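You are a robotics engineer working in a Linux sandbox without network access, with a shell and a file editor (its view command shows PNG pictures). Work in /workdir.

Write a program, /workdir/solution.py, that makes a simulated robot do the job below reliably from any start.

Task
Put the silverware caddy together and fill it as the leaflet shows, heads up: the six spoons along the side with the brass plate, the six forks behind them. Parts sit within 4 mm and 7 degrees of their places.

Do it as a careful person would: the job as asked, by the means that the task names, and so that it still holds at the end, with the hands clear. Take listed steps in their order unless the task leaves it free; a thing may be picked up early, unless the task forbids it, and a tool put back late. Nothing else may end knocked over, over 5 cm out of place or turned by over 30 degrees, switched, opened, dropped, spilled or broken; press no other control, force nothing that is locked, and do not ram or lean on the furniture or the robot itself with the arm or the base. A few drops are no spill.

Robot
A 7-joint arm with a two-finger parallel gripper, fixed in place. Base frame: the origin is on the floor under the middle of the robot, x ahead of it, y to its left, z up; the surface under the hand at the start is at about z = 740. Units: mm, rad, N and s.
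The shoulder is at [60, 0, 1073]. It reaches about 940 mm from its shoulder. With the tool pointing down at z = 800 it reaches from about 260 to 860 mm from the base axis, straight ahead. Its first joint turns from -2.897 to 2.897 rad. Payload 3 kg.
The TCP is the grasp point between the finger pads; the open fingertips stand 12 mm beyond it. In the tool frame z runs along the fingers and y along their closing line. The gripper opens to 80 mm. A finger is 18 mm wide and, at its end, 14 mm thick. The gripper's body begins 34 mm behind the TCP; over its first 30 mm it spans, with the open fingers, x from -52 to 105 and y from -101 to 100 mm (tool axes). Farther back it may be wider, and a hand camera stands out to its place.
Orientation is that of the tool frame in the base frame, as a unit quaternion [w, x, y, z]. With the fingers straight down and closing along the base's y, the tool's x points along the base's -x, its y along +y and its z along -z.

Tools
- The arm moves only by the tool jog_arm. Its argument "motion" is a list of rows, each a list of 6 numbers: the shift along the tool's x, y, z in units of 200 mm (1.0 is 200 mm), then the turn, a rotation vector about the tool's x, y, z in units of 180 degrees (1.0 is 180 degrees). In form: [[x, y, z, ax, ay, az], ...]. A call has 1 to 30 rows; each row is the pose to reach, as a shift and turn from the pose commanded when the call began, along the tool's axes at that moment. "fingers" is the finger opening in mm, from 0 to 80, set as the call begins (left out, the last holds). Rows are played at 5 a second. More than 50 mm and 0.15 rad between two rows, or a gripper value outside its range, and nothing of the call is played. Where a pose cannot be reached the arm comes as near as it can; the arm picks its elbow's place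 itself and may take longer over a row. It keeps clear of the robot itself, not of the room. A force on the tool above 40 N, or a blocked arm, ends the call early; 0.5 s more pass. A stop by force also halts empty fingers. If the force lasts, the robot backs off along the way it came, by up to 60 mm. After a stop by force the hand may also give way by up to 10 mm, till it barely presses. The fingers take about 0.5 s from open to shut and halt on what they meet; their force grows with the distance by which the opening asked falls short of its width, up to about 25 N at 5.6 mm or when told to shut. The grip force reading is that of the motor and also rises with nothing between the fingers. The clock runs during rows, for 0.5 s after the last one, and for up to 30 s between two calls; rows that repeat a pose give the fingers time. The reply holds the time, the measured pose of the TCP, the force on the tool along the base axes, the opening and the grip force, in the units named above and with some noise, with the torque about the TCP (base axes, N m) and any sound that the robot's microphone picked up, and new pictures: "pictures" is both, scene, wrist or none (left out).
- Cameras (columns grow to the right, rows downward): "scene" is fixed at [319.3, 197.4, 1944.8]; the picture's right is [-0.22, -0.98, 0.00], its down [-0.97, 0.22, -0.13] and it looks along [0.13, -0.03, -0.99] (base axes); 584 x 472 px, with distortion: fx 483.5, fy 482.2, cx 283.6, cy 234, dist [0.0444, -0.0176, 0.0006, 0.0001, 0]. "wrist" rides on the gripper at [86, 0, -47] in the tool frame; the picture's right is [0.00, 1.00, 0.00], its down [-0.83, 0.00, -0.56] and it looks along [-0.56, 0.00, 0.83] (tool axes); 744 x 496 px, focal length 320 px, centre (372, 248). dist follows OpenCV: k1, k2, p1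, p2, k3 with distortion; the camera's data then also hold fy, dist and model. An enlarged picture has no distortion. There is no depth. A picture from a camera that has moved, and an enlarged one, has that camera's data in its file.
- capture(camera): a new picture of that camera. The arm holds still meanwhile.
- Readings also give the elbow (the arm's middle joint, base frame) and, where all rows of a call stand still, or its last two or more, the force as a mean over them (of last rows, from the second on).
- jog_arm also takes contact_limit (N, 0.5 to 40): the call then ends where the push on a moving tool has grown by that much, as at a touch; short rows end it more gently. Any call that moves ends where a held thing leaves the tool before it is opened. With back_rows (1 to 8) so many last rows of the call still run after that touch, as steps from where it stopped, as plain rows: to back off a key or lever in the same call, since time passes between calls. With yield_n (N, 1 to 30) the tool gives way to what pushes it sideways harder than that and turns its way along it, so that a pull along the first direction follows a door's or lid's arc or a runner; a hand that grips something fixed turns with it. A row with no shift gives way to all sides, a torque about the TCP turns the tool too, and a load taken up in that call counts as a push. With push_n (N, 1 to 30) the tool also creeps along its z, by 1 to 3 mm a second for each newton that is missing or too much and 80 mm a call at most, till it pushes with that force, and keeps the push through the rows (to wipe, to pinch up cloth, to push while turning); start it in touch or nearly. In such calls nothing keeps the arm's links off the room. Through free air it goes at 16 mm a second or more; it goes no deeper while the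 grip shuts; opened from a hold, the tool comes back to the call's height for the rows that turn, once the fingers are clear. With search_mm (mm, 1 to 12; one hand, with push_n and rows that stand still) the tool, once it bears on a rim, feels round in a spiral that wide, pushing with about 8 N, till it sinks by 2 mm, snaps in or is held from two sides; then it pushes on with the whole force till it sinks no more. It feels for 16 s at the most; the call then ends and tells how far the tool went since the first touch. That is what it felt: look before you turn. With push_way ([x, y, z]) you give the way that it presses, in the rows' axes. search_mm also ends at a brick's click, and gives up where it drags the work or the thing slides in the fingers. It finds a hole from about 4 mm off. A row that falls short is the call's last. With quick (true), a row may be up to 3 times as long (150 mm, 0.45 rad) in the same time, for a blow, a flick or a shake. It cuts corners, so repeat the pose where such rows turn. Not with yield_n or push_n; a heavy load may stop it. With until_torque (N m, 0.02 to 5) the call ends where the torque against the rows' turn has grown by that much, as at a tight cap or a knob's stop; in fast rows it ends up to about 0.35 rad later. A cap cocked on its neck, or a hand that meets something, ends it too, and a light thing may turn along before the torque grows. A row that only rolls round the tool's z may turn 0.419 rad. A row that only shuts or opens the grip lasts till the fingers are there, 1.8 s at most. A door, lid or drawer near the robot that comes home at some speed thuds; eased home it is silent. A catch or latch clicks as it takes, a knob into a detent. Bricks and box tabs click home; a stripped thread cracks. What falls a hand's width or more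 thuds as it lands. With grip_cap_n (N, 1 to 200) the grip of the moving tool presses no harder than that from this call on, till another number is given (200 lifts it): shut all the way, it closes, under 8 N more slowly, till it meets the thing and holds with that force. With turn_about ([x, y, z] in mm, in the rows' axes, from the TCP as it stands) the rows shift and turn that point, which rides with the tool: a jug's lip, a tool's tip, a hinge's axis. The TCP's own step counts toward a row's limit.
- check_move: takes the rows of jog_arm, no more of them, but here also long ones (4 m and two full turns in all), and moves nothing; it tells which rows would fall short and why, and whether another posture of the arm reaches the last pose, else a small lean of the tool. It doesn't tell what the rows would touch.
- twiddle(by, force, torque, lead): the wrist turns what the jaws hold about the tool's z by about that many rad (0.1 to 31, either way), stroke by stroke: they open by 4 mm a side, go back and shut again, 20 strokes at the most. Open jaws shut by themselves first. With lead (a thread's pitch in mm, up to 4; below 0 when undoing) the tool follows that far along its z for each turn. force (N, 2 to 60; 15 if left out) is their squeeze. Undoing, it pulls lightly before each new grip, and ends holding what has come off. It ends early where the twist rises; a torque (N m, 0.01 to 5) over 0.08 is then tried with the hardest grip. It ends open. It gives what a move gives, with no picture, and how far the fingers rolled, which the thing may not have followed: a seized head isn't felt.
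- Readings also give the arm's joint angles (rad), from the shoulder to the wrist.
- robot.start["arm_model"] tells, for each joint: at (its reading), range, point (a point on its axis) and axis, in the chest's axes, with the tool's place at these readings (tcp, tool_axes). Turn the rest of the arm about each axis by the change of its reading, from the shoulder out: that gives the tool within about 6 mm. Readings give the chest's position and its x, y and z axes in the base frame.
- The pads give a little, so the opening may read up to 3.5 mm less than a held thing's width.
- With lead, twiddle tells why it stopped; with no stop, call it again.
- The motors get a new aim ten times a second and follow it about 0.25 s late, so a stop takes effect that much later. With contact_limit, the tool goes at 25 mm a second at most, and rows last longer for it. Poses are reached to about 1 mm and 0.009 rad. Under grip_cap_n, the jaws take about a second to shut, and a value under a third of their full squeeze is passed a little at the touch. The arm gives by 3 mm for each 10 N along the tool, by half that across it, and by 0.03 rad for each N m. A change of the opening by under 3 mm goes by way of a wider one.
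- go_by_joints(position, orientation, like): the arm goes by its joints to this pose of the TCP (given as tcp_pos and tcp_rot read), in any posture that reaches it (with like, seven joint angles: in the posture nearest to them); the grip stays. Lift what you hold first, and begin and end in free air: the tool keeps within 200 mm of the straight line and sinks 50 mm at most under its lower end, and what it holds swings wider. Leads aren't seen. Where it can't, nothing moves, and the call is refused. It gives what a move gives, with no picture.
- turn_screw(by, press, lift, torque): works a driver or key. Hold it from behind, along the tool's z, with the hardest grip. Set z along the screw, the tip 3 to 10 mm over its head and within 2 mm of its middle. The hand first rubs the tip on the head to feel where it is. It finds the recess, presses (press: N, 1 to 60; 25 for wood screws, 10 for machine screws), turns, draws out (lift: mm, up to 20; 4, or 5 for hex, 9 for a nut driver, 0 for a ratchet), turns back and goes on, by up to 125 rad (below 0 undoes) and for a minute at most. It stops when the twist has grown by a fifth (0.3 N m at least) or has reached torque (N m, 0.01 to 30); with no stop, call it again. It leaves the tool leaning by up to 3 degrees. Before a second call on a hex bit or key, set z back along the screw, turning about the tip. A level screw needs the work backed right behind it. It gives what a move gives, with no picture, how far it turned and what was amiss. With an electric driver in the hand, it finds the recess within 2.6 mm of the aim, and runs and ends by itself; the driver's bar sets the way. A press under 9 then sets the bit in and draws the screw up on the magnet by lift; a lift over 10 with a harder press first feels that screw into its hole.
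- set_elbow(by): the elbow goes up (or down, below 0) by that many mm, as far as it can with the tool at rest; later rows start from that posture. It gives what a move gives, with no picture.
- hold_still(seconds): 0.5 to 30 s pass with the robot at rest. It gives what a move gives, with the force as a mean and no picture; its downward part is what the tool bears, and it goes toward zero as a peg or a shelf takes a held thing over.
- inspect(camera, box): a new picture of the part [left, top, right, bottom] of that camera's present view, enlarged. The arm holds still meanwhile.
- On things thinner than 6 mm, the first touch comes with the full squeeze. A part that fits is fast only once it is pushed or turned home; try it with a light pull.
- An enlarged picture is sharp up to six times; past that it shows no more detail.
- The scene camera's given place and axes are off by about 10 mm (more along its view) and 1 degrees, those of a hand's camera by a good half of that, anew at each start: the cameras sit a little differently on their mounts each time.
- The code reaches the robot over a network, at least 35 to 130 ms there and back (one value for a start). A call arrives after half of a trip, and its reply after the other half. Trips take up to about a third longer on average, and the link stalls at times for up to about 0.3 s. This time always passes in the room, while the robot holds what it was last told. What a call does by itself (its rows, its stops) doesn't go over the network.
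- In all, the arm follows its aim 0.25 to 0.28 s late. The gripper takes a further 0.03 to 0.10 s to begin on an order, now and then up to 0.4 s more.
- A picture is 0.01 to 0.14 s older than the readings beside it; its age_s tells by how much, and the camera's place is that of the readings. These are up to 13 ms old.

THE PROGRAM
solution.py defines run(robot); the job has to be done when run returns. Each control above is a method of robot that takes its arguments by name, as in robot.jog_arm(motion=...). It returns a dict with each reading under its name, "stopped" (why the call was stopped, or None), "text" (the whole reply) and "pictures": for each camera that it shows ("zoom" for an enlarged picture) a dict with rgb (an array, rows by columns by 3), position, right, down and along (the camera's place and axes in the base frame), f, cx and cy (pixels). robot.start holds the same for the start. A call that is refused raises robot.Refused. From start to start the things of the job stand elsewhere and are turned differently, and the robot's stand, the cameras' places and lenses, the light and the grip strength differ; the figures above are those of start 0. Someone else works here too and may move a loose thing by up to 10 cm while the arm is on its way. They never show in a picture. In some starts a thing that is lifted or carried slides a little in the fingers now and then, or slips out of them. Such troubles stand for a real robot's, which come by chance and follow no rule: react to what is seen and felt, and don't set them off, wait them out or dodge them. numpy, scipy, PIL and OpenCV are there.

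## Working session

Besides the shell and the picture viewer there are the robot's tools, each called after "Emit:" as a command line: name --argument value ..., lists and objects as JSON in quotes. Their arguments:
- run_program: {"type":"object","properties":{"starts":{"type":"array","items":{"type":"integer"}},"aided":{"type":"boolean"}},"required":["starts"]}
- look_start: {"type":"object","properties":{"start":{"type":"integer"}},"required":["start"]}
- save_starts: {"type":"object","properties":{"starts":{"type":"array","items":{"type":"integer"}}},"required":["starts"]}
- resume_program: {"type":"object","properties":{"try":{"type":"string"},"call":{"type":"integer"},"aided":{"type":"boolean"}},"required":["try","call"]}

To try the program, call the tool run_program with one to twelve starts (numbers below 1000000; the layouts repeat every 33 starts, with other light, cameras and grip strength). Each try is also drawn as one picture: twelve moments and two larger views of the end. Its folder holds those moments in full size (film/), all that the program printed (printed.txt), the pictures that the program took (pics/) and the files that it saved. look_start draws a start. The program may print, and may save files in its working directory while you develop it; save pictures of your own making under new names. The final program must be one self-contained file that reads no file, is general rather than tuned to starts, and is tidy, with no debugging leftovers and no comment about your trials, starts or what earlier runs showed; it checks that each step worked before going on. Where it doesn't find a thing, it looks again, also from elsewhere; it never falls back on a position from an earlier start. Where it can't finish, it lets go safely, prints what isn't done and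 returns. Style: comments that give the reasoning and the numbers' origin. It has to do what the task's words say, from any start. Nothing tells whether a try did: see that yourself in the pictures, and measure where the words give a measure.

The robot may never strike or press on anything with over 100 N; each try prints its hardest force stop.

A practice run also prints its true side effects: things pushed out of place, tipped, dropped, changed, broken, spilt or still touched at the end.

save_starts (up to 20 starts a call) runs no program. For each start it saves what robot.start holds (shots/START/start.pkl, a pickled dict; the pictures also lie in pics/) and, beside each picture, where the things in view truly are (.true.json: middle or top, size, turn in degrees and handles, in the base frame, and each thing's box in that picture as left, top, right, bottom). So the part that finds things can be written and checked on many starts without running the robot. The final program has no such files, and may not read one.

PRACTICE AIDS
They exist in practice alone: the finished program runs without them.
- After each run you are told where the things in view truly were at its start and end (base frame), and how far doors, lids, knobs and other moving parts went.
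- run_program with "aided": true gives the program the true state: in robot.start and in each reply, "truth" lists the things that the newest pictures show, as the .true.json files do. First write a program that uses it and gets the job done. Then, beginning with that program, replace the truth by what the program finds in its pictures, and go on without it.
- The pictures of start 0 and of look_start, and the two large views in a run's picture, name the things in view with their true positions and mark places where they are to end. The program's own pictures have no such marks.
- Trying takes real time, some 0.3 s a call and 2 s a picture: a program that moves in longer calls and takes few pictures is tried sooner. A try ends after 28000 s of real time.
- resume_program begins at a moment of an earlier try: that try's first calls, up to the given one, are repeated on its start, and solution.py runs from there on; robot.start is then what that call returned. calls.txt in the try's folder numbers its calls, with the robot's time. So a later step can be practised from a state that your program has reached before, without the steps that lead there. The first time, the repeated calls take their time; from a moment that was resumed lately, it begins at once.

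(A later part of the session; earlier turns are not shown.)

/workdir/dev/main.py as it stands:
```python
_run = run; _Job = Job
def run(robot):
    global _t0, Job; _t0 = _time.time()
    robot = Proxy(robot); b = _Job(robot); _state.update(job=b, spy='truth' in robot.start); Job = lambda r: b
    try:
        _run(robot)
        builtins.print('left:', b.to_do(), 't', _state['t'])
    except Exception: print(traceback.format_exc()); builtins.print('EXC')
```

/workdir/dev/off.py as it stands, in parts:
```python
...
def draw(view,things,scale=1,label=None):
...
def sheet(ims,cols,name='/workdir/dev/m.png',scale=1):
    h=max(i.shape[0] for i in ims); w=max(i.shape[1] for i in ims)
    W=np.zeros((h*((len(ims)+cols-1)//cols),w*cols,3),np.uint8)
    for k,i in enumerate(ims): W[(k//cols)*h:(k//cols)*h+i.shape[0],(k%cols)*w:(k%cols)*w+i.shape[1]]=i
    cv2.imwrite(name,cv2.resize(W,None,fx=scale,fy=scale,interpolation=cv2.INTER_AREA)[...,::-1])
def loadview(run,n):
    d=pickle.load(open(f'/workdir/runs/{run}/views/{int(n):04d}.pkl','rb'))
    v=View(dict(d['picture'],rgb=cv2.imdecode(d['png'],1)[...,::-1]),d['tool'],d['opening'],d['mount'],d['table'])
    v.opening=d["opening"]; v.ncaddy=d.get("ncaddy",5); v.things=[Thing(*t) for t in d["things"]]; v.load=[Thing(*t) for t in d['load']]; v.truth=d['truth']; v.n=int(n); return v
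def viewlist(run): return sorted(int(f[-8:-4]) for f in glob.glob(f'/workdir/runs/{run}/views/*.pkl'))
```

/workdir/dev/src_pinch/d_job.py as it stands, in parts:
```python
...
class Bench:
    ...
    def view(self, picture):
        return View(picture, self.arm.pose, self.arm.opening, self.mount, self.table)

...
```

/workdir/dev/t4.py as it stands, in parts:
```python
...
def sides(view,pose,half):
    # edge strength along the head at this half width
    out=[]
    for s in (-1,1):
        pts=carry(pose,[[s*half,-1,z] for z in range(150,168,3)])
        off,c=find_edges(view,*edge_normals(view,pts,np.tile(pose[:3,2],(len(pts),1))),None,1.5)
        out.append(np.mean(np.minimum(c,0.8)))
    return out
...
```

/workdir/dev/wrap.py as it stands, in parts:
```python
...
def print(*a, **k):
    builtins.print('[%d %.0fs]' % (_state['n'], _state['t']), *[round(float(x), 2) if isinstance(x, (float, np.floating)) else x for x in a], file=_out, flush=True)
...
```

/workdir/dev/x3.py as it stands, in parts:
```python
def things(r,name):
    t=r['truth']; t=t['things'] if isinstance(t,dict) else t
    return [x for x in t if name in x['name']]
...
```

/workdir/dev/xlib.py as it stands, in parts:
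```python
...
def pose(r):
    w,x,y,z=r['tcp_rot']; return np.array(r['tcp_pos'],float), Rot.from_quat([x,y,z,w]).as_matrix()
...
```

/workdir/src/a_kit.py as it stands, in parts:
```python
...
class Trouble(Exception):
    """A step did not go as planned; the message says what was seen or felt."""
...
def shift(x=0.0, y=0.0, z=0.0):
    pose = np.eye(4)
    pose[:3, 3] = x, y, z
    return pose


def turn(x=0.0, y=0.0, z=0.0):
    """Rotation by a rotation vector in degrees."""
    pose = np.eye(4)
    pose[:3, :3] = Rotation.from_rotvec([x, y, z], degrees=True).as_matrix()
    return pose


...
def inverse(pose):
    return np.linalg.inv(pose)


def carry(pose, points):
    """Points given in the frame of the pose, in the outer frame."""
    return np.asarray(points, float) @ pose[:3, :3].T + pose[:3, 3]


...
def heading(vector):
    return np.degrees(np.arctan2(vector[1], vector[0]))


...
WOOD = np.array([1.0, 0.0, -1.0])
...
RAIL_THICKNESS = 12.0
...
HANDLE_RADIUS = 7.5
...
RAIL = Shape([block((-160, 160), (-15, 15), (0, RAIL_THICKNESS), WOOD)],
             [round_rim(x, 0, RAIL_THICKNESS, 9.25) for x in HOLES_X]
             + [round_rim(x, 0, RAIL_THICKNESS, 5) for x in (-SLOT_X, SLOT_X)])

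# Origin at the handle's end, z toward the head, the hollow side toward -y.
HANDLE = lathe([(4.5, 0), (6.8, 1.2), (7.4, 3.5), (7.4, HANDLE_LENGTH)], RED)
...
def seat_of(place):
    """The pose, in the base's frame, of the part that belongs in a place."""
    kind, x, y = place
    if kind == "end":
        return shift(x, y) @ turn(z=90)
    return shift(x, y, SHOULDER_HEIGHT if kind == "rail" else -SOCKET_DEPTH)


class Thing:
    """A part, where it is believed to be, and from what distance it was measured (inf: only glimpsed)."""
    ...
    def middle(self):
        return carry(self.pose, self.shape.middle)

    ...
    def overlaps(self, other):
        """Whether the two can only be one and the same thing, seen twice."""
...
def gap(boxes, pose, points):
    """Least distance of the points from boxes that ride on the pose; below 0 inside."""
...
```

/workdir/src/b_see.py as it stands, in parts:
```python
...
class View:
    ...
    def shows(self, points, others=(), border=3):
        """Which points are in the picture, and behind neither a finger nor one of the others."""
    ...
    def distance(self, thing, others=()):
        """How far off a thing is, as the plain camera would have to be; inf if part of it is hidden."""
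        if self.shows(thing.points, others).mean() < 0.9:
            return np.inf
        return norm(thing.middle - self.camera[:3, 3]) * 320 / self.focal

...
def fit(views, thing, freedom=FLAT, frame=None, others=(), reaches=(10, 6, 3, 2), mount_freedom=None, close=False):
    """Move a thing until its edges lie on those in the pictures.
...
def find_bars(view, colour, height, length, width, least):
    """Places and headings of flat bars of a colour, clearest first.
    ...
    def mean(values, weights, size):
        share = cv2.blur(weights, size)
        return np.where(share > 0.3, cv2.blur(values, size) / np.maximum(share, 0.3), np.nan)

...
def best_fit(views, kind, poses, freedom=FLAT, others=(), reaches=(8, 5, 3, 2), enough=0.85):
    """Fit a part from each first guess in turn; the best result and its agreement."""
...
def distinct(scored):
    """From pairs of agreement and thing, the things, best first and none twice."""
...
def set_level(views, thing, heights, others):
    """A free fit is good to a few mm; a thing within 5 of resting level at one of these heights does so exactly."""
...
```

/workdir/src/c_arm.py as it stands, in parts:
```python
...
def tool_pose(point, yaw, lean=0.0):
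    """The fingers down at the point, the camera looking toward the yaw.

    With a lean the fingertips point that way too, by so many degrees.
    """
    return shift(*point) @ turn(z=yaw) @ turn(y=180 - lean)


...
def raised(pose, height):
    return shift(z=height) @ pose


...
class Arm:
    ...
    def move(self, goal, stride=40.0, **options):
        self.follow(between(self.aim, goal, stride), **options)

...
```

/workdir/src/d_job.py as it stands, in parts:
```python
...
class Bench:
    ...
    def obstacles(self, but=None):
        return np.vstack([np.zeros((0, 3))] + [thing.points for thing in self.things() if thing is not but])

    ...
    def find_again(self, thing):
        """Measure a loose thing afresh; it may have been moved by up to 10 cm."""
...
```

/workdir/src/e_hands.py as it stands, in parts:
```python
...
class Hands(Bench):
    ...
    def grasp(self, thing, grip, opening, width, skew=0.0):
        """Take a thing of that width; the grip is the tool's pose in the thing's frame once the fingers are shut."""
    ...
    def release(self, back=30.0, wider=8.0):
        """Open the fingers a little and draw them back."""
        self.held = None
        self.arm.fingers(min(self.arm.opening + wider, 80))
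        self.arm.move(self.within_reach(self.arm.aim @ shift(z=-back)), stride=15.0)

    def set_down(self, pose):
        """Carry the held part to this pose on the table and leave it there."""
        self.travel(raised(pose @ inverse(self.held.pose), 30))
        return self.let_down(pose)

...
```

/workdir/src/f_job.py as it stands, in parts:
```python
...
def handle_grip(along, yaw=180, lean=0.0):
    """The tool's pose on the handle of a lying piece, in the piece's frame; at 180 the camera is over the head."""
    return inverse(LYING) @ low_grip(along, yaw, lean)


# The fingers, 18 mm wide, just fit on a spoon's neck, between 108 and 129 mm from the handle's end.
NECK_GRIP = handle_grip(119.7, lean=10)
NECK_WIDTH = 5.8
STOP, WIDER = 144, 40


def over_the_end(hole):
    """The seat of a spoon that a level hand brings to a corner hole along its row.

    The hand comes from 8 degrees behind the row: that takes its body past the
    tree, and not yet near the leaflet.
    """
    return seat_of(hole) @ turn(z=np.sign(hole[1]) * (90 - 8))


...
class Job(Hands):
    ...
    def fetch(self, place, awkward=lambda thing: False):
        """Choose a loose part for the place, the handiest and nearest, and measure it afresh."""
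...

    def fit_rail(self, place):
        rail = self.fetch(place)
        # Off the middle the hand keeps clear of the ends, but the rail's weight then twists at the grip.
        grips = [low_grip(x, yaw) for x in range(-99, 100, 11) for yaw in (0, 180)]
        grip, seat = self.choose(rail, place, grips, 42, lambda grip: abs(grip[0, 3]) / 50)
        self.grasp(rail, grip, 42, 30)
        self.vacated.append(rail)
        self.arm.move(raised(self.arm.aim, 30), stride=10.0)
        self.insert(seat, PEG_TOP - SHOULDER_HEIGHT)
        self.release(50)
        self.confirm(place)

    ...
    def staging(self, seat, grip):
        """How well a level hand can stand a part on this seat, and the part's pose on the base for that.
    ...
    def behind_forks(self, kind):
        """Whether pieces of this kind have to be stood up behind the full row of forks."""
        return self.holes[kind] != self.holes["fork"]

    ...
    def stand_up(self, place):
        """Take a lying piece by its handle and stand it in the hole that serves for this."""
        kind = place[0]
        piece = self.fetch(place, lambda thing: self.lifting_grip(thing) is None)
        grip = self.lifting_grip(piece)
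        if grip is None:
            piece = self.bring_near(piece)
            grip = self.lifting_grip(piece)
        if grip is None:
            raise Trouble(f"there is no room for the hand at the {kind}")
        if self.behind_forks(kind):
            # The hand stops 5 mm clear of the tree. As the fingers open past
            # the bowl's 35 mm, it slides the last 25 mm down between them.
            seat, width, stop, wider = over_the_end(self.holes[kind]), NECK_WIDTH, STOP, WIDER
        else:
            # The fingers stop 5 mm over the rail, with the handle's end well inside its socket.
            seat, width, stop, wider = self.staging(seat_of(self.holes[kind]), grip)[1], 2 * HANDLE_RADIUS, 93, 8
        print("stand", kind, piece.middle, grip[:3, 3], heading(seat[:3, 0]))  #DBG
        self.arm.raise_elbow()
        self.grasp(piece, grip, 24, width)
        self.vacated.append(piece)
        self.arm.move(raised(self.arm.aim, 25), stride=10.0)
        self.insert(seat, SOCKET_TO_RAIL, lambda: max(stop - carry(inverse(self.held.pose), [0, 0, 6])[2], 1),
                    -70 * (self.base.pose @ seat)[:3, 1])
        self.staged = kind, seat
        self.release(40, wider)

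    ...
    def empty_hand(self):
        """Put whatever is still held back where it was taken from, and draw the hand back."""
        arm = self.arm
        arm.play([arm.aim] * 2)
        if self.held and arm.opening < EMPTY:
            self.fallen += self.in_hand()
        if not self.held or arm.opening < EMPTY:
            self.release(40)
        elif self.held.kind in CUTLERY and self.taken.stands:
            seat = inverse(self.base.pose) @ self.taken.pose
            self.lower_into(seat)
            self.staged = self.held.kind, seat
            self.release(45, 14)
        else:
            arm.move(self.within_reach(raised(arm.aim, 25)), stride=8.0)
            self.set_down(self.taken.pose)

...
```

```bash
cd /workdir && sed -n '/^def fit(/,/^def green_map/p' src/b_see.py; sed -n '/^def steel_edges/,$p' src/b_see.py
```

```text
def fit(views, thing, freedom=FLAT, frame=None, others=(), reaches=(10, 6, 3, 2), mount_freedom=None, close=False):
    """Move a thing until its edges lie on those in the pictures.

    Gives the share of its visible edges that then match, and their number.
    The thing turns about its middle unless a frame is given. With
    mount_freedom the camera's place on the hand is fitted along with it.
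    """
    frame = shift(*thing.middle) if frame is None else frame
    spread = np.concatenate([freedom, np.zeros(6) if mount_freedom is None else mount_freedom]).astype(float)
    free = spread > 0
    moved = np.zeros(12)
    others = [other for other in others if other is not thing and norm(other.middle - thing.middle) < 400]
    for reach in reaches:
        rows, offsets = [], []
        for view in views:
            points, rate, offset, found = measure_edges(view, thing, others, reach, close)
            parts = []
            for sign, axes in ((1, frame), (-1, view.camera)):
                local, push = carry(inverse(axes), points[found]), sign * rate[found] @ axes[:3, :3]
                parts += [push, np.radians(np.cross(local, push))]
            rows.append(np.hstack(parts)[:, free])
            offsets.append(offset[found])
        rows, offsets = np.vstack(rows), np.concatenate(offsets)
        step = np.zeros(12)
        # Least squares with Cauchy weights that narrow, so that edges of other things drop out.
        for scale in np.geomspace(reach, max(reach / 5, 0.4), 8):
            weight = 1 / (1 + ((offsets - rows @ step[free]) / scale) ** 2)
            normal = rows.T @ (rows * weight[:, None]) + np.diag(spread[free] ** -2)
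            step[free] = np.linalg.solve(normal, rows.T @ (offsets * weight) - moved[free] / spread[free] ** 2)
        moved += step
        thing.pose = frame @ twist(step[:6]) @ inverse(frame) @ thing.pose
        for view in views:
            view.mount = view.mount @ twist(step[6:])
    return agreement(views, thing, others, close)


def agreement(views, thing, others=(), close=False):
    """Share of a thing's visible edge points with an edge within 1.5 pixels, and their number."""
    hits = []
    for view in views:
        _, _, offsets, found = measure_edges(view, thing, others, 2.5, close)
        hits.append(found & (abs(offsets) < 1.5))
    hits = np.concatenate(hits)
    return (hits.mean() if len(hits) else 0.0), len(hits)


def find_bars(view, colour, height, length, width, least):
    """Places and headings of flat bars of a colour, clearest first.

    The picture is laid out on the level of the bars. A bar has to stand out
    from a band on each of its four sides by the given least contrast, which
    keeps shadows, the floor and the table's edge from passing for one.
    """
    cell = width / 7 if width < 50 else 5.0
    count = int(900 / cell)
    origin = view.onto(view.centre - [0, 70], height)
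    axis = (np.arange(count) - count / 2) * cell
    grid = origin + np.stack(np.broadcast_arrays(axis[None], axis[:, None], 0), -1)
    pixels = view.project(grid).astype(np.float32)
    flat = cv2.remap(view.tint(colour), pixels[..., 0], pixels[..., 1], cv2.INTER_LINEAR)
    known = view.shows(grid.reshape(-1, 3)).reshape(count, count).astype(np.float32)
    long, wide, band = round(length / cell) | 1, round(width / cell) | 1, 3

    def mean(values, weights, size):
        share = cv2.blur(weights, size)
        return np.where(share > 0.3, cv2.blur(values, size) / np.maximum(share, 0.3), np.nan)

    def step(bands, extent, way, across):
        inner, outer = (np.roll(bands, way * ((extent + k * band) // 2), across) for k in (-1, 1))
        return inner - outer

    best = np.zeros((count, count), np.float32)
    best_heading = np.zeros_like(best)
    for angle in np.arange(0, 180, min(4, 45 * width / length)):
        matrix = cv2.getRotationMatrix2D((count / 2, count / 2), angle, 1)
        layers = [cv2.warpAffine(image, matrix, (count, count)) for image in (flat * known, known)]
        lengthwise, crosswise = mean(*layers, (long, band)), mean(*layers, (band, wide))
        sides = np.minimum(*(step(lengthwise, wide, way, 0) for way in (-1, 1)))
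        # A tip that is out of sight counts for the least contrast.
        tips = sum(np.nan_to_num(step(crosswise, long, way, 1), nan=least) for way in (-1, 1))
        score = np.nan_to_num((2 * sides + tips) / 4 * (sides > least / 2))
        score = cv2.warpAffine(score, matrix, (count, count), flags=cv2.WARP_INVERSE_MAP | cv2.INTER_LINEAR)
        best_heading[score > best] = angle
        best = np.maximum(best, score)

    bars = []
    while best.max() > least and len(bars) < 14:
        cell_at = np.unravel_index(best.argmax(), best.shape)
        pose = shift(*grid[cell_at]) @ turn(z=best_heading[cell_at])
        bars.append(pose)
        local = abs(carry(inverse(pose), grid))
        best[(local[..., 0] < length) & (local[..., 1] < width * 0.9)] = 0
    return bars


def best_fit(views, kind, poses, freedom=FLAT, others=(), reaches=(8, 5, 3, 2), enough=0.85):
    """Fit a part from each first guess in turn; the best result and its agreement."""
    best, best_share = None, -1.0
    for pose in poses:
        thing = Thing(kind, pose)
        share, count = fit(views, thing, freedom, others=others, reaches=reaches)
        share *= count >= 25
        if share > best_share:
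            best, best_share = thing, share
        if share >= enough:
            break
    return best, best_share


def distinct(scored):
    """From pairs of agreement and thing, the things, best first and none twice."""
    things = []
    for _, thing in sorted(scored, key=lambda pair: -pair[0]):
        if not any(thing.overlaps(other) for other in things):
            things.append(thing)
    return things


def set_level(views, thing, heights, others):
    """A free fit is good to a few mm; a thing within 5 of resting level at one of these heights does so exactly."""
    x, y, z = thing.pose[:3, 3]
    height = min(views[0].table + np.array(heights), key=lambda height: abs(height - z))
    level = Thing(thing.kind, shift(x, y, height) @ turn(z=heading(thing.pose[:3, 0])))
    if norm(level.points - thing.points).max() < 5:
        thing.pose = level.pose
        fit(views, thing, others=others, reaches=(3, 2))


def find_long_part(view, kind, others=(), rises=(0,), slopes=(0,)):
    """Bases or rails that lie at about one of these heights over the table and one of these slopes, best first.

    The long sides of a bar are easy to match, but its short ones are easily
    taken for a neighbour's. So it is slid along its length until the holes
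    match too.
    """
    shape = SHAPES[kind]
    length, width, height = shape.high - shape.low
    colour = shape.solids[0].colour
    found = []
    for bar in find_bars(view, colour, view.table + height + np.median(rises), length, width, 0.25)[:3]:
        guesses = []
        for rise, slope in itertools.product(rises, slopes):
            top = view.onto(view.project(bar[:3, 3]), view.table + height + rise)
            thing = Thing(kind, placed_at(bar, top) @ turn(y=slope) @ shift(z=-shape.high[2]))
            fit([view], thing, (0, 30, 0, 0, 0, 15), thing.pose, others, reaches=(12, 6))
            guesses += [thing.pose @ shift(x) for x in np.arange(-36, 37, 3)]
        guesses.sort(key=lambda pose: -agreement([view], Thing(kind, pose), others)[0])
        freedom = (5, 5, 8, 1, 1, 2) if len(rises) > 1 else FLAT
        thing, share = best_fit([view], kind, guesses[:3], freedom, others, reaches=(4, 3, 2))
        thing.scores = share  #DBG
        if share > 0.7:
            thing.distance = view.distance(thing, others)
            found.append((share, thing))
            if kind == "base":
                break
    return distinct(found)


def find_rails(view, others, fallen):
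    """Rails on the table; one that has fallen may also lie on the base, over its edge, or on the ends."""
    if not fallen:
        return find_long_part(view, "rail", others)
    levels = 0, BASE_HEIGHT, BASE_HEIGHT + SHOULDER_HEIGHT
    rails = find_long_part(view, "rail", others, (*levels, BASE_HEIGHT / 2), (0, -9, 9))
    for rail in rails:
        set_level([view], rail, levels, others)
    return rails


def green_map(view, others):
def steel_edges(view, piece, others):
    """How clearly the picture shows the sides of this piece's ferrule, neck and head, each from 0 to 1, summed.

    The head counts only up to its widest part, since tines blur into the table.
    """
    points, tangents = map(np.vstack, zip(*(contour(view, solid, piece.pose) for solid in piece.shape.solids[1:])))
    keep = view.shows(points, others) & (abs(tangents @ piece.pose[:3, 2]) > 0.6)
    offsets, contrast = find_edges(view, *edge_normals(view, points, tangents), None, 2.5)
    clear, along = np.minimum(contrast / 0.3, 1) * (abs(offsets) < 1.8), carry(inverse(piece.pose), points)[:, 2]
    stretches = [keep & (low < along) & (along < high) for low, high in ((94, 108), (108, 129), (133, 160))]
    # A hidden stretch counts for something between bare table and steel.
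    return sum(clear[stretch].mean() if stretch.sum() > 3 else 0.25 for stretch in stretches)


def shows_handle(view, seat, others):
    """Whether a handle sticks out of the rail over this seat; None if the picture cannot tell."""
    sight = carry(inverse(seat), view.camera[:3, 3]) - [0, 0, 86]
    points = carry(seat, [HANDLE_RADIUS * direction(heading(sight)) + z * UP for z in range(80, 92, 2)])
    others = [other for other in others if norm(other.pose[:3, 3] - seat[:3, 3]) > 5]
    # From nearly straight above, the ferrule covers the paint.
    if angle_between(sight, UP) < 25 or not view.shows(points, others).all():
        return None
    # The paint gives 0.45 to 1, wood and slate at most 0.15.
    return bool(np.median(np.log(view.colours(view.project(points)) + BLACK_LEVEL) @ CRIMSON) > 0.3)


def identify(views, piece, others):
    """The true kind of a piece that stands in the caddy, and how far it is turned from the pose given."""
    # It may lean by 3 degrees about the point midway between socket and rail.
    pivot, handle = piece.pose @ shift(z=45), Thing("handle", piece.pose)
    fit(views, handle, (1.5, 1.5, 0, 2, 2, 0), pivot, others, (6, 4, 3, 2), close=True)

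    def likelihood(option):
        guess = Thing(option[0], handle.pose @ turn(z=option[1]))
        fit(views, guess, (0.3, 0.3, 0, 0.7, 0.7, 5), pivot, others, (4, 3, 2), close=True)
        share, _ = agreement(views, Thing(guess.kind + " head", guess.pose), others, close=True)
        scores[option] = round(float(share), 2)  #DBG
        # A wrong head matches some 0.3 worse; a near tie goes to what was expected.
        return share + 0.1 * (option == (piece.kind, 0))

    scores = {}  #DBG
    best = max(itertools.product(CUTLERY, range(-180, 180, 20)), key=likelihood)
    print("identify", piece.kind, best, scores[piece.kind, 0], sorted([(s, o) for o, s in scores.items() if o[0] != best[0] or abs(wrap(o[1] - best[1])) > 30])[-1], scores[best])  #DBG
    return best
```

```bash
cd /workdir && python3 - <<'E'
def edit(p,*pairs):
    s=open(p).read()
    for a,b in pairs:
        assert s.count(a)==1,(a,s.count(a)); s=s.replace(a,b)
    open(p,'w').write(s)
edit('src/f_job.py',
('''NECK_GRIP = handle_grip(119.7, lean=10)
NECK_WIDTH = 5.8
STOP, WIDER = 144, 40
''','''NECK_GRIP = handle_grip(120.4, lean=15)
NECK_WIDTH = 5.8
'''),
('''    The hand comes from 8 degrees behind the row: that takes its body past the
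    tree, and not yet near the leaflet.
''','''    The hand comes from 16 degrees behind the row: that takes the fingers 5 mm
    past the tree, and any more would bring its body nearer to the leaflet.
'''),
('(90 - 8))','(90 - 16))'),
('''        if self.behind_forks(kind):
            # The hand stops 5 mm clear of the tree. As the fingers open past
            # the bowl's 35 mm, it slides the last 25 mm down between them.
            seat, width, stop, wider = over_the_end(self.holes[kind]), NECK_WIDTH, STOP, WIDER
        else:
            # The fingers stop 5 mm over the rail, with the handle's end well inside its socket.
            seat, width, stop, wider = self.staging(seat_of(self.holes[kind]), grip)[1], 2 * HANDLE_RADIUS, 93, 8
''','''        # The fingers stop so high over the socket's floor as to be 5 mm clear
        # of tree or rail. By then the handle's end is well inside the socket.
        if self.behind_forks(kind):
            seat, width, stop = over_the_end(self.holes[kind]), NECK_WIDTH, 124
        else:
            seat, width, stop = self.staging(seat_of(self.holes[kind]), grip)[1], 2 * HANDLE_RADIUS, 93
'''),
('self.release(40, wider)','self.release(40)'),
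('''    def fit_rail(self, place):
        rail = self.fetch(place)
''','''    def lay_flat(self, rail):
        """Carry a rail that has fallen on a narrow side to where a rail lay before, and let it tip over there.

        It tips from 22 degrees on. At 28 the gripper's body is just clear of
        the table; over things that lie there it has to stay a little higher.
        """
        def merit(option):
            grip, spot = option
            room = self.room([raised(pose @ grip, up) for pose in (rail.pose, spot) for up in (0, 40)], 28, rail)
            free = gap(np.array([[RAIL.low, RAIL.high]]), spot, self.obstacles(rail))
            return min(room, 5) + min(free, 20) / 4 - (spot[2, 3] - self.table - 20) / 10 - abs(grip[0, 3]) / 50

        # The fingers go between two holes.
        grips = [inverse(ON_EDGE) @ tool_pose([x, 0, 24], yaw) for x in range(-88, 89, 44) for yaw in (0, 180)]
        spots = [shift(*old.middle[:2], self.table + height) @ turn(z=heading(old.pose[:3, 0]) + way) @ turn(x=roll)
                 @ raised(ON_EDGE, -15) for old in self.vacated if old.kind == "rail"
                 for height, way, roll in itertools.product((19, 31, 43), (0, 180), (-28, 28))]
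        grip, spot = max(itertools.product(grips, spots), key=merit)
        print("lay flat", merit((grip, spot)), grip[:3, 3], spot[:3, 3])  #DBG
        if merit((grip, spot)) < 0:
            raise Trouble("there is no room to lay the fallen rail flat")
        self.grasp(rail, grip, 28, RAIL_THICKNESS)
        self.arm.move(raised(self.arm.aim, 30), stride=10.0)
        rail = self.find_again(self.set_down(spot))
        if not rail.stands:
            raise Trouble("the rail still lies on its narrow side")
        return rail

    def fit_rail(self, place):
        rail = self.fetch(place, lambda thing: not thing.stands)
        if not rail.stands:
            rail = self.lay_flat(rail)
'''))
edit('src/a_kit.py',('''# Origin at the handle's end, z toward''','''# A rail on a table at z = 0, on one of its narrow sides.
ON_EDGE = shift(0, RAIL_THICKNESS / 2, RAIL.high[1]) @ turn(x=90)

# Origin at the handle's end, z toward'''))
edit('src/b_see.py',('''def find_rails(view, others, fallen):
    """Rails on the table; one that has fallen may also lie on the base, over its edge, or on the ends."""
''','''def find_rails_on_edge(view, others):
    """Rails that lie on a narrow side. With what shows of a broad one, they look some 20 mm wide and high."""
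    found = []
    for bar in find_bars(view, WOOD, view.table + 20, 2 * RAIL.high[0], 20, 0.25)[:3]:
        guesses = [raised(bar, -20) @ shift(y=y) @ ON_EDGE for y in (0, -5, 5)]
        rail, share = best_fit([view], "rail", guesses, others=others, reaches=(12, 8, 5, 3, 2))
        rail.distance = view.distance(rail, others)
        rail.scores = share  #DBG
        found += [(share, rail)] * int(share > 0.7)
    return distinct(found)


def find_rails(view, others, fallen):
    """Rails on the table; one that has fallen may also lie on the base, on the ends, aslant or on a narrow side."""
'''),('''        set_level([view], rail, levels, others)
    return rails
''','''        set_level([view], rail, levels, others)
    return rails + [rail for rail in find_rails_on_edge(view, others) if not any(flat.overlaps(rail) for flat in rails)]
'''))
E
cat > dev/f6.py <<'E'
__name__='x'
exec(open('/workdir/dev/off.py').read())
for run,ns in (('049_start56',[n for n in viewlist('049_start56') if 75<n<125]),('049_start11',viewlist('049_start11')[6:34]),('049_start20',viewlist('049_start20')[6:34])):
  for n in ns:
    v=loadview(run,n); t0=time.time(); R=find_rails_on_edge(v,v.things[:v.ncaddy])
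    T=Thing('rail',shift(533,301,v.table)@turn(z=43)@ON_EDGE)
    if R or run[-2:]=='56': print(run,n,'%.1fs'%(time.time()-t0),'vis %.2f'%v.shows(T.points,v.things[:v.ncaddy]).mean(),'true fit %.2f %d'%fit([v],T,others=v.things[:v.ncaddy],reaches=(3,2)),[(r.middle.round(1),round(heading(r.pose[:3,0])%180,1),round(r.scores,2),round(min(r.distance,999))) for r in R])
E
python3 dev/f6.py 2>&1 | sed 's/np.float64//g; s/array//g' | cut -c1-200; sed -n '/^def measure_edges/,/^def fit(/p' src/b_see.py
```

```text
049_start56 76 0.6s vis 0.75 true fit 0.58 308 []
049_start56 82 0.5s vis 0.23 true fit 1.00 59 [(([480. , 250.1, 755.3]), (43.3), (1.0), 999)]
049_start56 83 0.6s vis 0.91 true fit 0.98 221 []
049_start56 84 0.6s vis 0.90 true fit 0.99 220 []
049_start56 85 0.6s vis 1.00 true fit 0.98 242 []
049_start56 86 0.5s vis 0.91 true fit 0.88 376 []
049_start56 87 0.5s vis 0.91 true fit 0.84 376 []
049_start56 93 0.4s vis 0.24 true fit 0.98 63 [(([481.6, 250.9, 755.3]), (43.5), (1.0), 999)]
049_start56 94 0.6s vis 0.69 true fit 1.00 169 []
049_start56 95 0.6s vis 0.00 true fit 0.00 0 []
049_start56 96 0.6s vis 0.78 true fit 0.62 316 [(([477. ,  57.7, 755.3]), (46.6), (0.82), 999)]
049_start56 97 0.6s vis 0.00 true fit 0.00 0 []
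049_start56 99 0.6s vis 0.00 true fit 0.00 0 [(([585.1, -34.7, 755.3]), (46.3), (0.77), 999)]
049_start56 100 0.7s vis 0.00 true fit 0.00 0 []
049_start56 101 0.4s vis 0.46 true fit 0.91 110 []
049_start56 102 0.6s vis 0.00 true fit 0.00 0 []
049_start56 103 0.6s vis 0.80 true fit 0.54 323 []
049_start56 104 0.7s vis 0.80 true fit 0.55 323 []
049_start56 110 0.4s vis 0.24 true fit 1.00 60 [(([481.2, 251.2, 755.3]), (43.4), (1.0), 999)]
049_start56 111 0.7s vis 0.69 true fit 1.00 169 []
049_start56 112 0.7s vis 0.00 true fit 0.00 0 []
049_start56 113 0.7s vis 0.78 true fit 0.62 317 []
049_start56 114 0.6s vis 0.00 true fit 0.00 0 []
049_start56 116 0.7s vis 0.00 true fit 0.00 0 []
049_start56 117 0.7s vis 0.00 true fit 0.00 0 []
049_start56 118 0.4s vis 0.46 true fit 0.91 111 []
049_start56 119 0.7s vis 0.00 true fit 0.00 0 []
049_start56 120 0.8s vis 0.82 true fit 0.55 332 []
049_start56 121 0.8s vis 0.82 true fit 0.55 332 []
def measure_edges(view, thing, others, reach, close=False):
    """Compare the edges that a thing should show with the picture.

    For each point of its coloured outline and of its rims: the point, how its
    pixel moves along the edge's normal per mm, the offset in pixels of the
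    edge that was found, and whether one was found at all. From close by, paint
    pales toward its outline but steel is clear, so any step on any lump counts.
    """
    back, eye = inverse(thing.pose), view.camera[:3, 3]
    coloured = [solid for solid in thing.shape.solids if close or solid.colour is not None]
    groups = []
    for solid in coloured:
        points, tangents = contour(view, solid, thing.pose)
        keep = view.shows(points, others)
        for other in thing.shape.solids:
            # A lump of the same colour spoils the outline even from behind.
            if other is not solid:
                alike = other.colour is solid.colour
                entry = other.entry(carry(back, eye), carry(back, points), -0.5 if not alike else 0.3 if close else 1.0)
                keep &= entry > (1e9 if alike else 0.97)
        groups.append((points[keep], tangents[keep], solid))
    # Rims repeat, so they may only take part once the outline has the thing nearly in place.
    if len(thing.shape.rims) and reach <= 4 and carry(back, eye)[2] > thing.shape.high[2]:
        points = carry(thing.pose, thing.shape.rims[:, 0])
        keep = view.shows(points, others)
        groups.append((points[keep], thing.shape.rims[keep, 1] @ thing.pose[:3, :3].T, None))

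    found = [(np.zeros((0, 3)), np.zeros((0, 3)), np.zeros(0), np.zeros(0, bool))]
    for points, tangents, solid in groups:
        if not len(points):
            continue
        pixels, normals = edge_normals(view, points, tangents)
        if solid is None:
            offsets, contrast = find_edges(view, pixels, normals, None, min(reach, 2.5))
        else:
            inward = carry(thing.pose, solid.corners.mean(0)) - points
            inward -= tangents * (inward * tangents).sum(1)[:, None]
            normals *= -np.sign(((view.project(points + 0.01 * inward) - pixels) * normals).sum(1))[:, None]
            offsets, contrast = find_edges(view, pixels, normals, None if close else solid.colour, reach)
        rate = np.stack([((view.project(points + 0.01 * axis) - pixels) * normals).sum(1)
                         for axis in np.eye(3)], 1) / 0.01
        # 0.1 is a step of a tenth in brightness or colour, well over the grain.
        found.append((points, rate, offsets, contrast > 0.1))
    return [np.concatenate(column) for column in zip(*found)]


# How far a fit may move a thing: mm along and degrees about the axes of a frame.
FLAT = (30, 30, 0, 0, 0, 15)


def fit(views, thing, freedom=FLAT, frame=None, others=(), reaches=(10, 6, 3, 2), mount_freedom=None, close=False):
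```

```bash
cd /workdir && cat > dev/f7.py <<'E'
__name__='x'
exec(open('/workdir/dev/off.py').read())
ims=[]
for n in (83,85,86,94,96,103):
    v=loadview('049_start56',n); F=shift(533,301,v.table)@turn(z=43); T=Thing('rail',F@ON_EDGE); o=v.things[:v.ncaddy]
    for w,h in ((12,30),(16,25),(20,20),(30,15)):
        bars=find_bars(v,WOOD,v.table+h,320,w,0.15)[:3]
        print(n,w,[(carry(inverse(F),b[:3,3])[:2].round().tolist(),round(heading(b[:3,0])-43)) for b in bars])
    ims.append(draw(v,[T],label=str(n)))
sheet(ims,2)
E
python3 dev/f7.py
```

```text
83 12 [([-209.0, -133.0], 4), ([-222.0, -74.0], -1), ([-208.0, -122.0], -1)]
83 16 [([-212.0, -218.0], 0), ([-207.0, -313.0], 2), ([-210.0, -135.0], 4)]
83 20 [([-204.0, -324.0], 5), ([-210.0, -221.0], -1), ([-202.0, -275.0], 5)]
83 30 [([-203.0, -322.0], 1), ([111.0, 417.0], 77), ([-198.0, -355.0], 17)]
85 12 [([-237.0, -76.0], -1), ([1.0, 0.0], 1), ([-209.0, -134.0], 4)]
85 16 [([-236.0, -78.0], 0), ([2.0, -0.0], 0), ([-210.0, -137.0], 4)]
85 20 [([136.0, -304.0], 86), ([-207.0, -320.0], 2), ([-235.0, -90.0], 5)]
85 30 [([295.0, 323.0], 77), ([274.0, -378.0], 17), ([113.0, 411.0], 77)]
86 12 [([-192.0, -128.0], 1), ([-2.0, -1.0], -1), ([-145.0, -175.0], 3)]
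86 16 [([-186.0, -178.0], 2), ([-192.0, -138.0], 4), ([-156.0, -266.0], 2)]
86 20 [([-153.0, -314.0], -1), ([-190.0, -139.0], 5), ([-151.0, -273.0], 5)]
86 30 [([260.0, -397.0], 13), ([108.0, 413.0], 77), ([324.0, 299.0], 89)]
94 12 [([-211.0, -114.0], 3), ([-5.0, 431.0], -1), ([-223.0, -60.0], -4)]
94 16 [([-233.0, -71.0], 0), ([-209.0, -128.0], 4), ([-232.0, -56.0], -7)]
94 20 [([-232.0, -79.0], 2), ([-208.0, -129.0], 2), ([-231.0, -61.0], -6)]
94 30 [([-208.0, -130.0], 1), ([-234.0, -88.0], 5), ([-235.0, 452.0], -3)]
96 12 [([-206.0, -139.0], 4), ([-201.0, -182.0], 3), ([-210.0, -223.0], 1)]
96 16 [([-208.0, -141.0], 4), ([-210.0, -224.0], 0), ([-200.0, -186.0], 4)]
96 20 [([-210.0, -230.0], 2), ([-207.0, -143.0], 5), ([-204.0, -321.0], 2)]
96 30 [([122.0, 284.0], 69), ([-209.0, -222.0], -3), ([-208.0, -252.0], 13)]
103 12 [([-241.0, -80.0], -1), ([-215.0, -137.0], 4), ([-209.0, -178.0], 3)]
103 16 [([-4.0, -3.0], 0), ([-240.0, -85.0], 2), ([-214.0, -138.0], 4)]
103 20 [([-2.0, -1.0], -1), ([-74.0, -418.0], 84), ([-204.0, -176.0], -1)]
103 30 [([-76.0, -420.0], 85), ([-11.0, 316.0], 77), ([-185.0, 180.0], 1)]
```

View /workdir/dev/m.png

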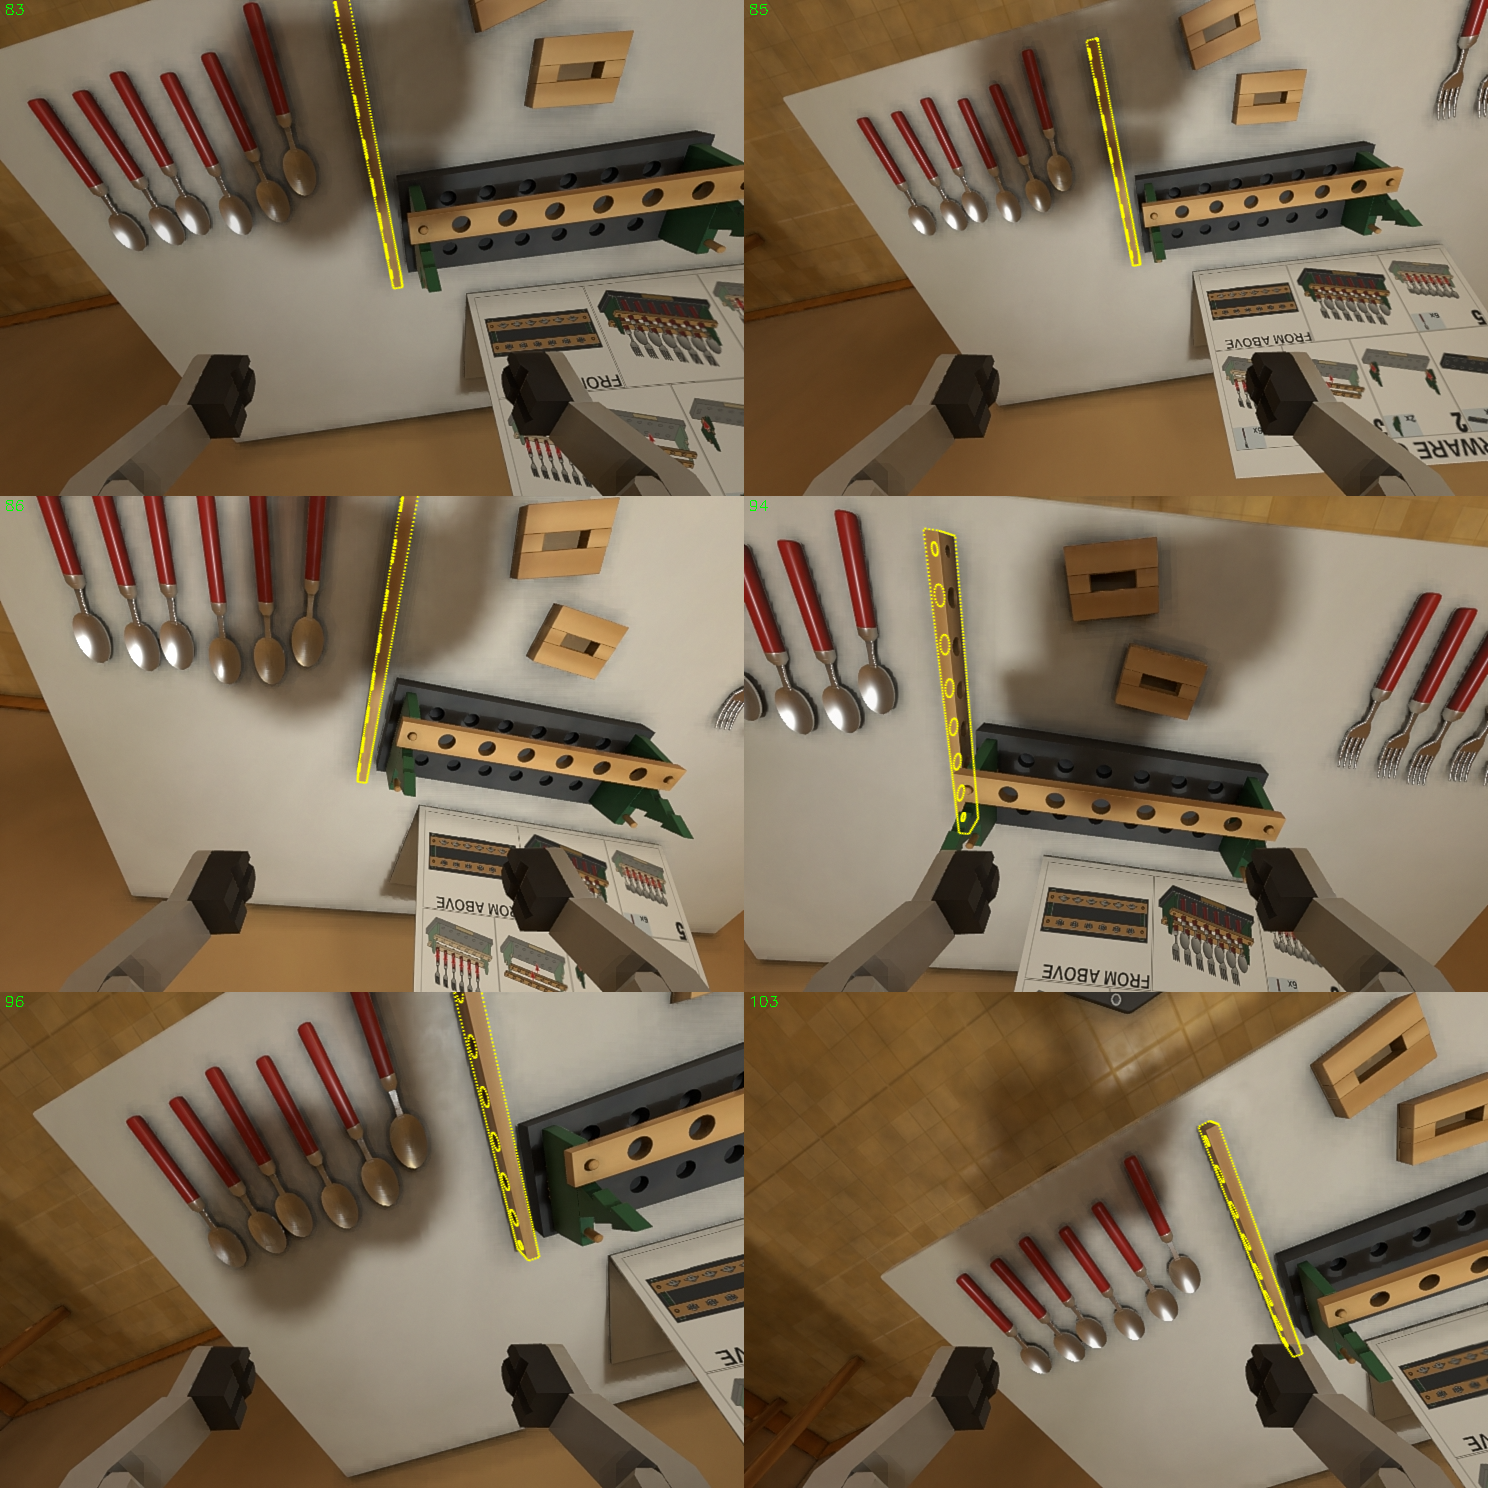

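```bash
cd /workdir; ls; ls src dev; wc -l src/*.py; cat dev/build.sh; ls runs | tail -20
```

```text
dev
pics
runs
shots
solution.py
src
src_021
src_023
src_025
src_032
src_034
src_041
src_041pre
src_042
src_044
src_046
start0
dev:
build.sh
cls.pkl
cues.pkl
drop.py
e1.py
e10.py
e2.py
e3.py
e4.py
e5.py
e6.py
e7.py
e8.py
e9.py
f1.py
f2.py
f3.py
f4.py
f5.py
f6.py
f7.py
final_measure.py
heldsets.pkl
lay.py
leaflets.pkl
lint.py
list.py
m.png
m1.png
m2.py
m3.py
main.py
main2.py
meas.py
mont.py
mounts.pkl
moved.py
off.py
out
p1.py
rep.py
rep.sh
scenes.png
show.py
sim.py
solution_026.py
solution_046.py
src_pinch
sub.py
t1.py
t10.py
t11.py
t12.py
t13.py
t14.py
t15.py
t16.py
t17.py
t18.py
t19.py
t2.py
t20.py
t21.py
t22.py
t23.py
t24.py
t25.py
t26.py
t27.py
t28.py
t29.py
t3.py
t30.py
t31.py
t32.py
t33.py
t34.py
t35.py
t36.py
t37.py
t38.py
t39.py
t4.py
t40.py
t41.py
t42.py
t43.py
t44.py
t5.py
t6.py
t7.py
t8.py
t9.py
wrap.py
x1.py
x10.py
x2.py
x3.py
x4.py
x5.py
x6.py
x7.py
x8.py
x9.py
xlib.py

src:
a_kit.py
b_see.py
c_arm.py
d_job.py
e_hands.py
f_job.py
   329 src/a_kit.py
   506 src/b_see.py
   228 src/c_arm.py
   321 src/d_job.py
   178 src/e_hands.py
   538 src/f_job.py
  2100 total
#!/bin/bash
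# dev/build.sh [experiment.py]  : dev build;  dev/build.sh final : the clean program
cd /workdir
if [ "$1" = final ]; then cat src/*.py | grep -v '#DBG' > solution.py
else cat src/*.py dev/wrap.py ${1:-dev/main.py} > solution.py; fi
python3 -m py_compile solution.py && wc -l solution.py; rm -rf __pycache__
046_start27
046_start28
046_start29
046_start30
046_start31
046_start32
048_start11
048_start13
048_start20
048_start23
048_start32
048_start46
048_start53
048_start56
049_start11
049_start13
049_start20
049_start23
049_start32
049_start56
```

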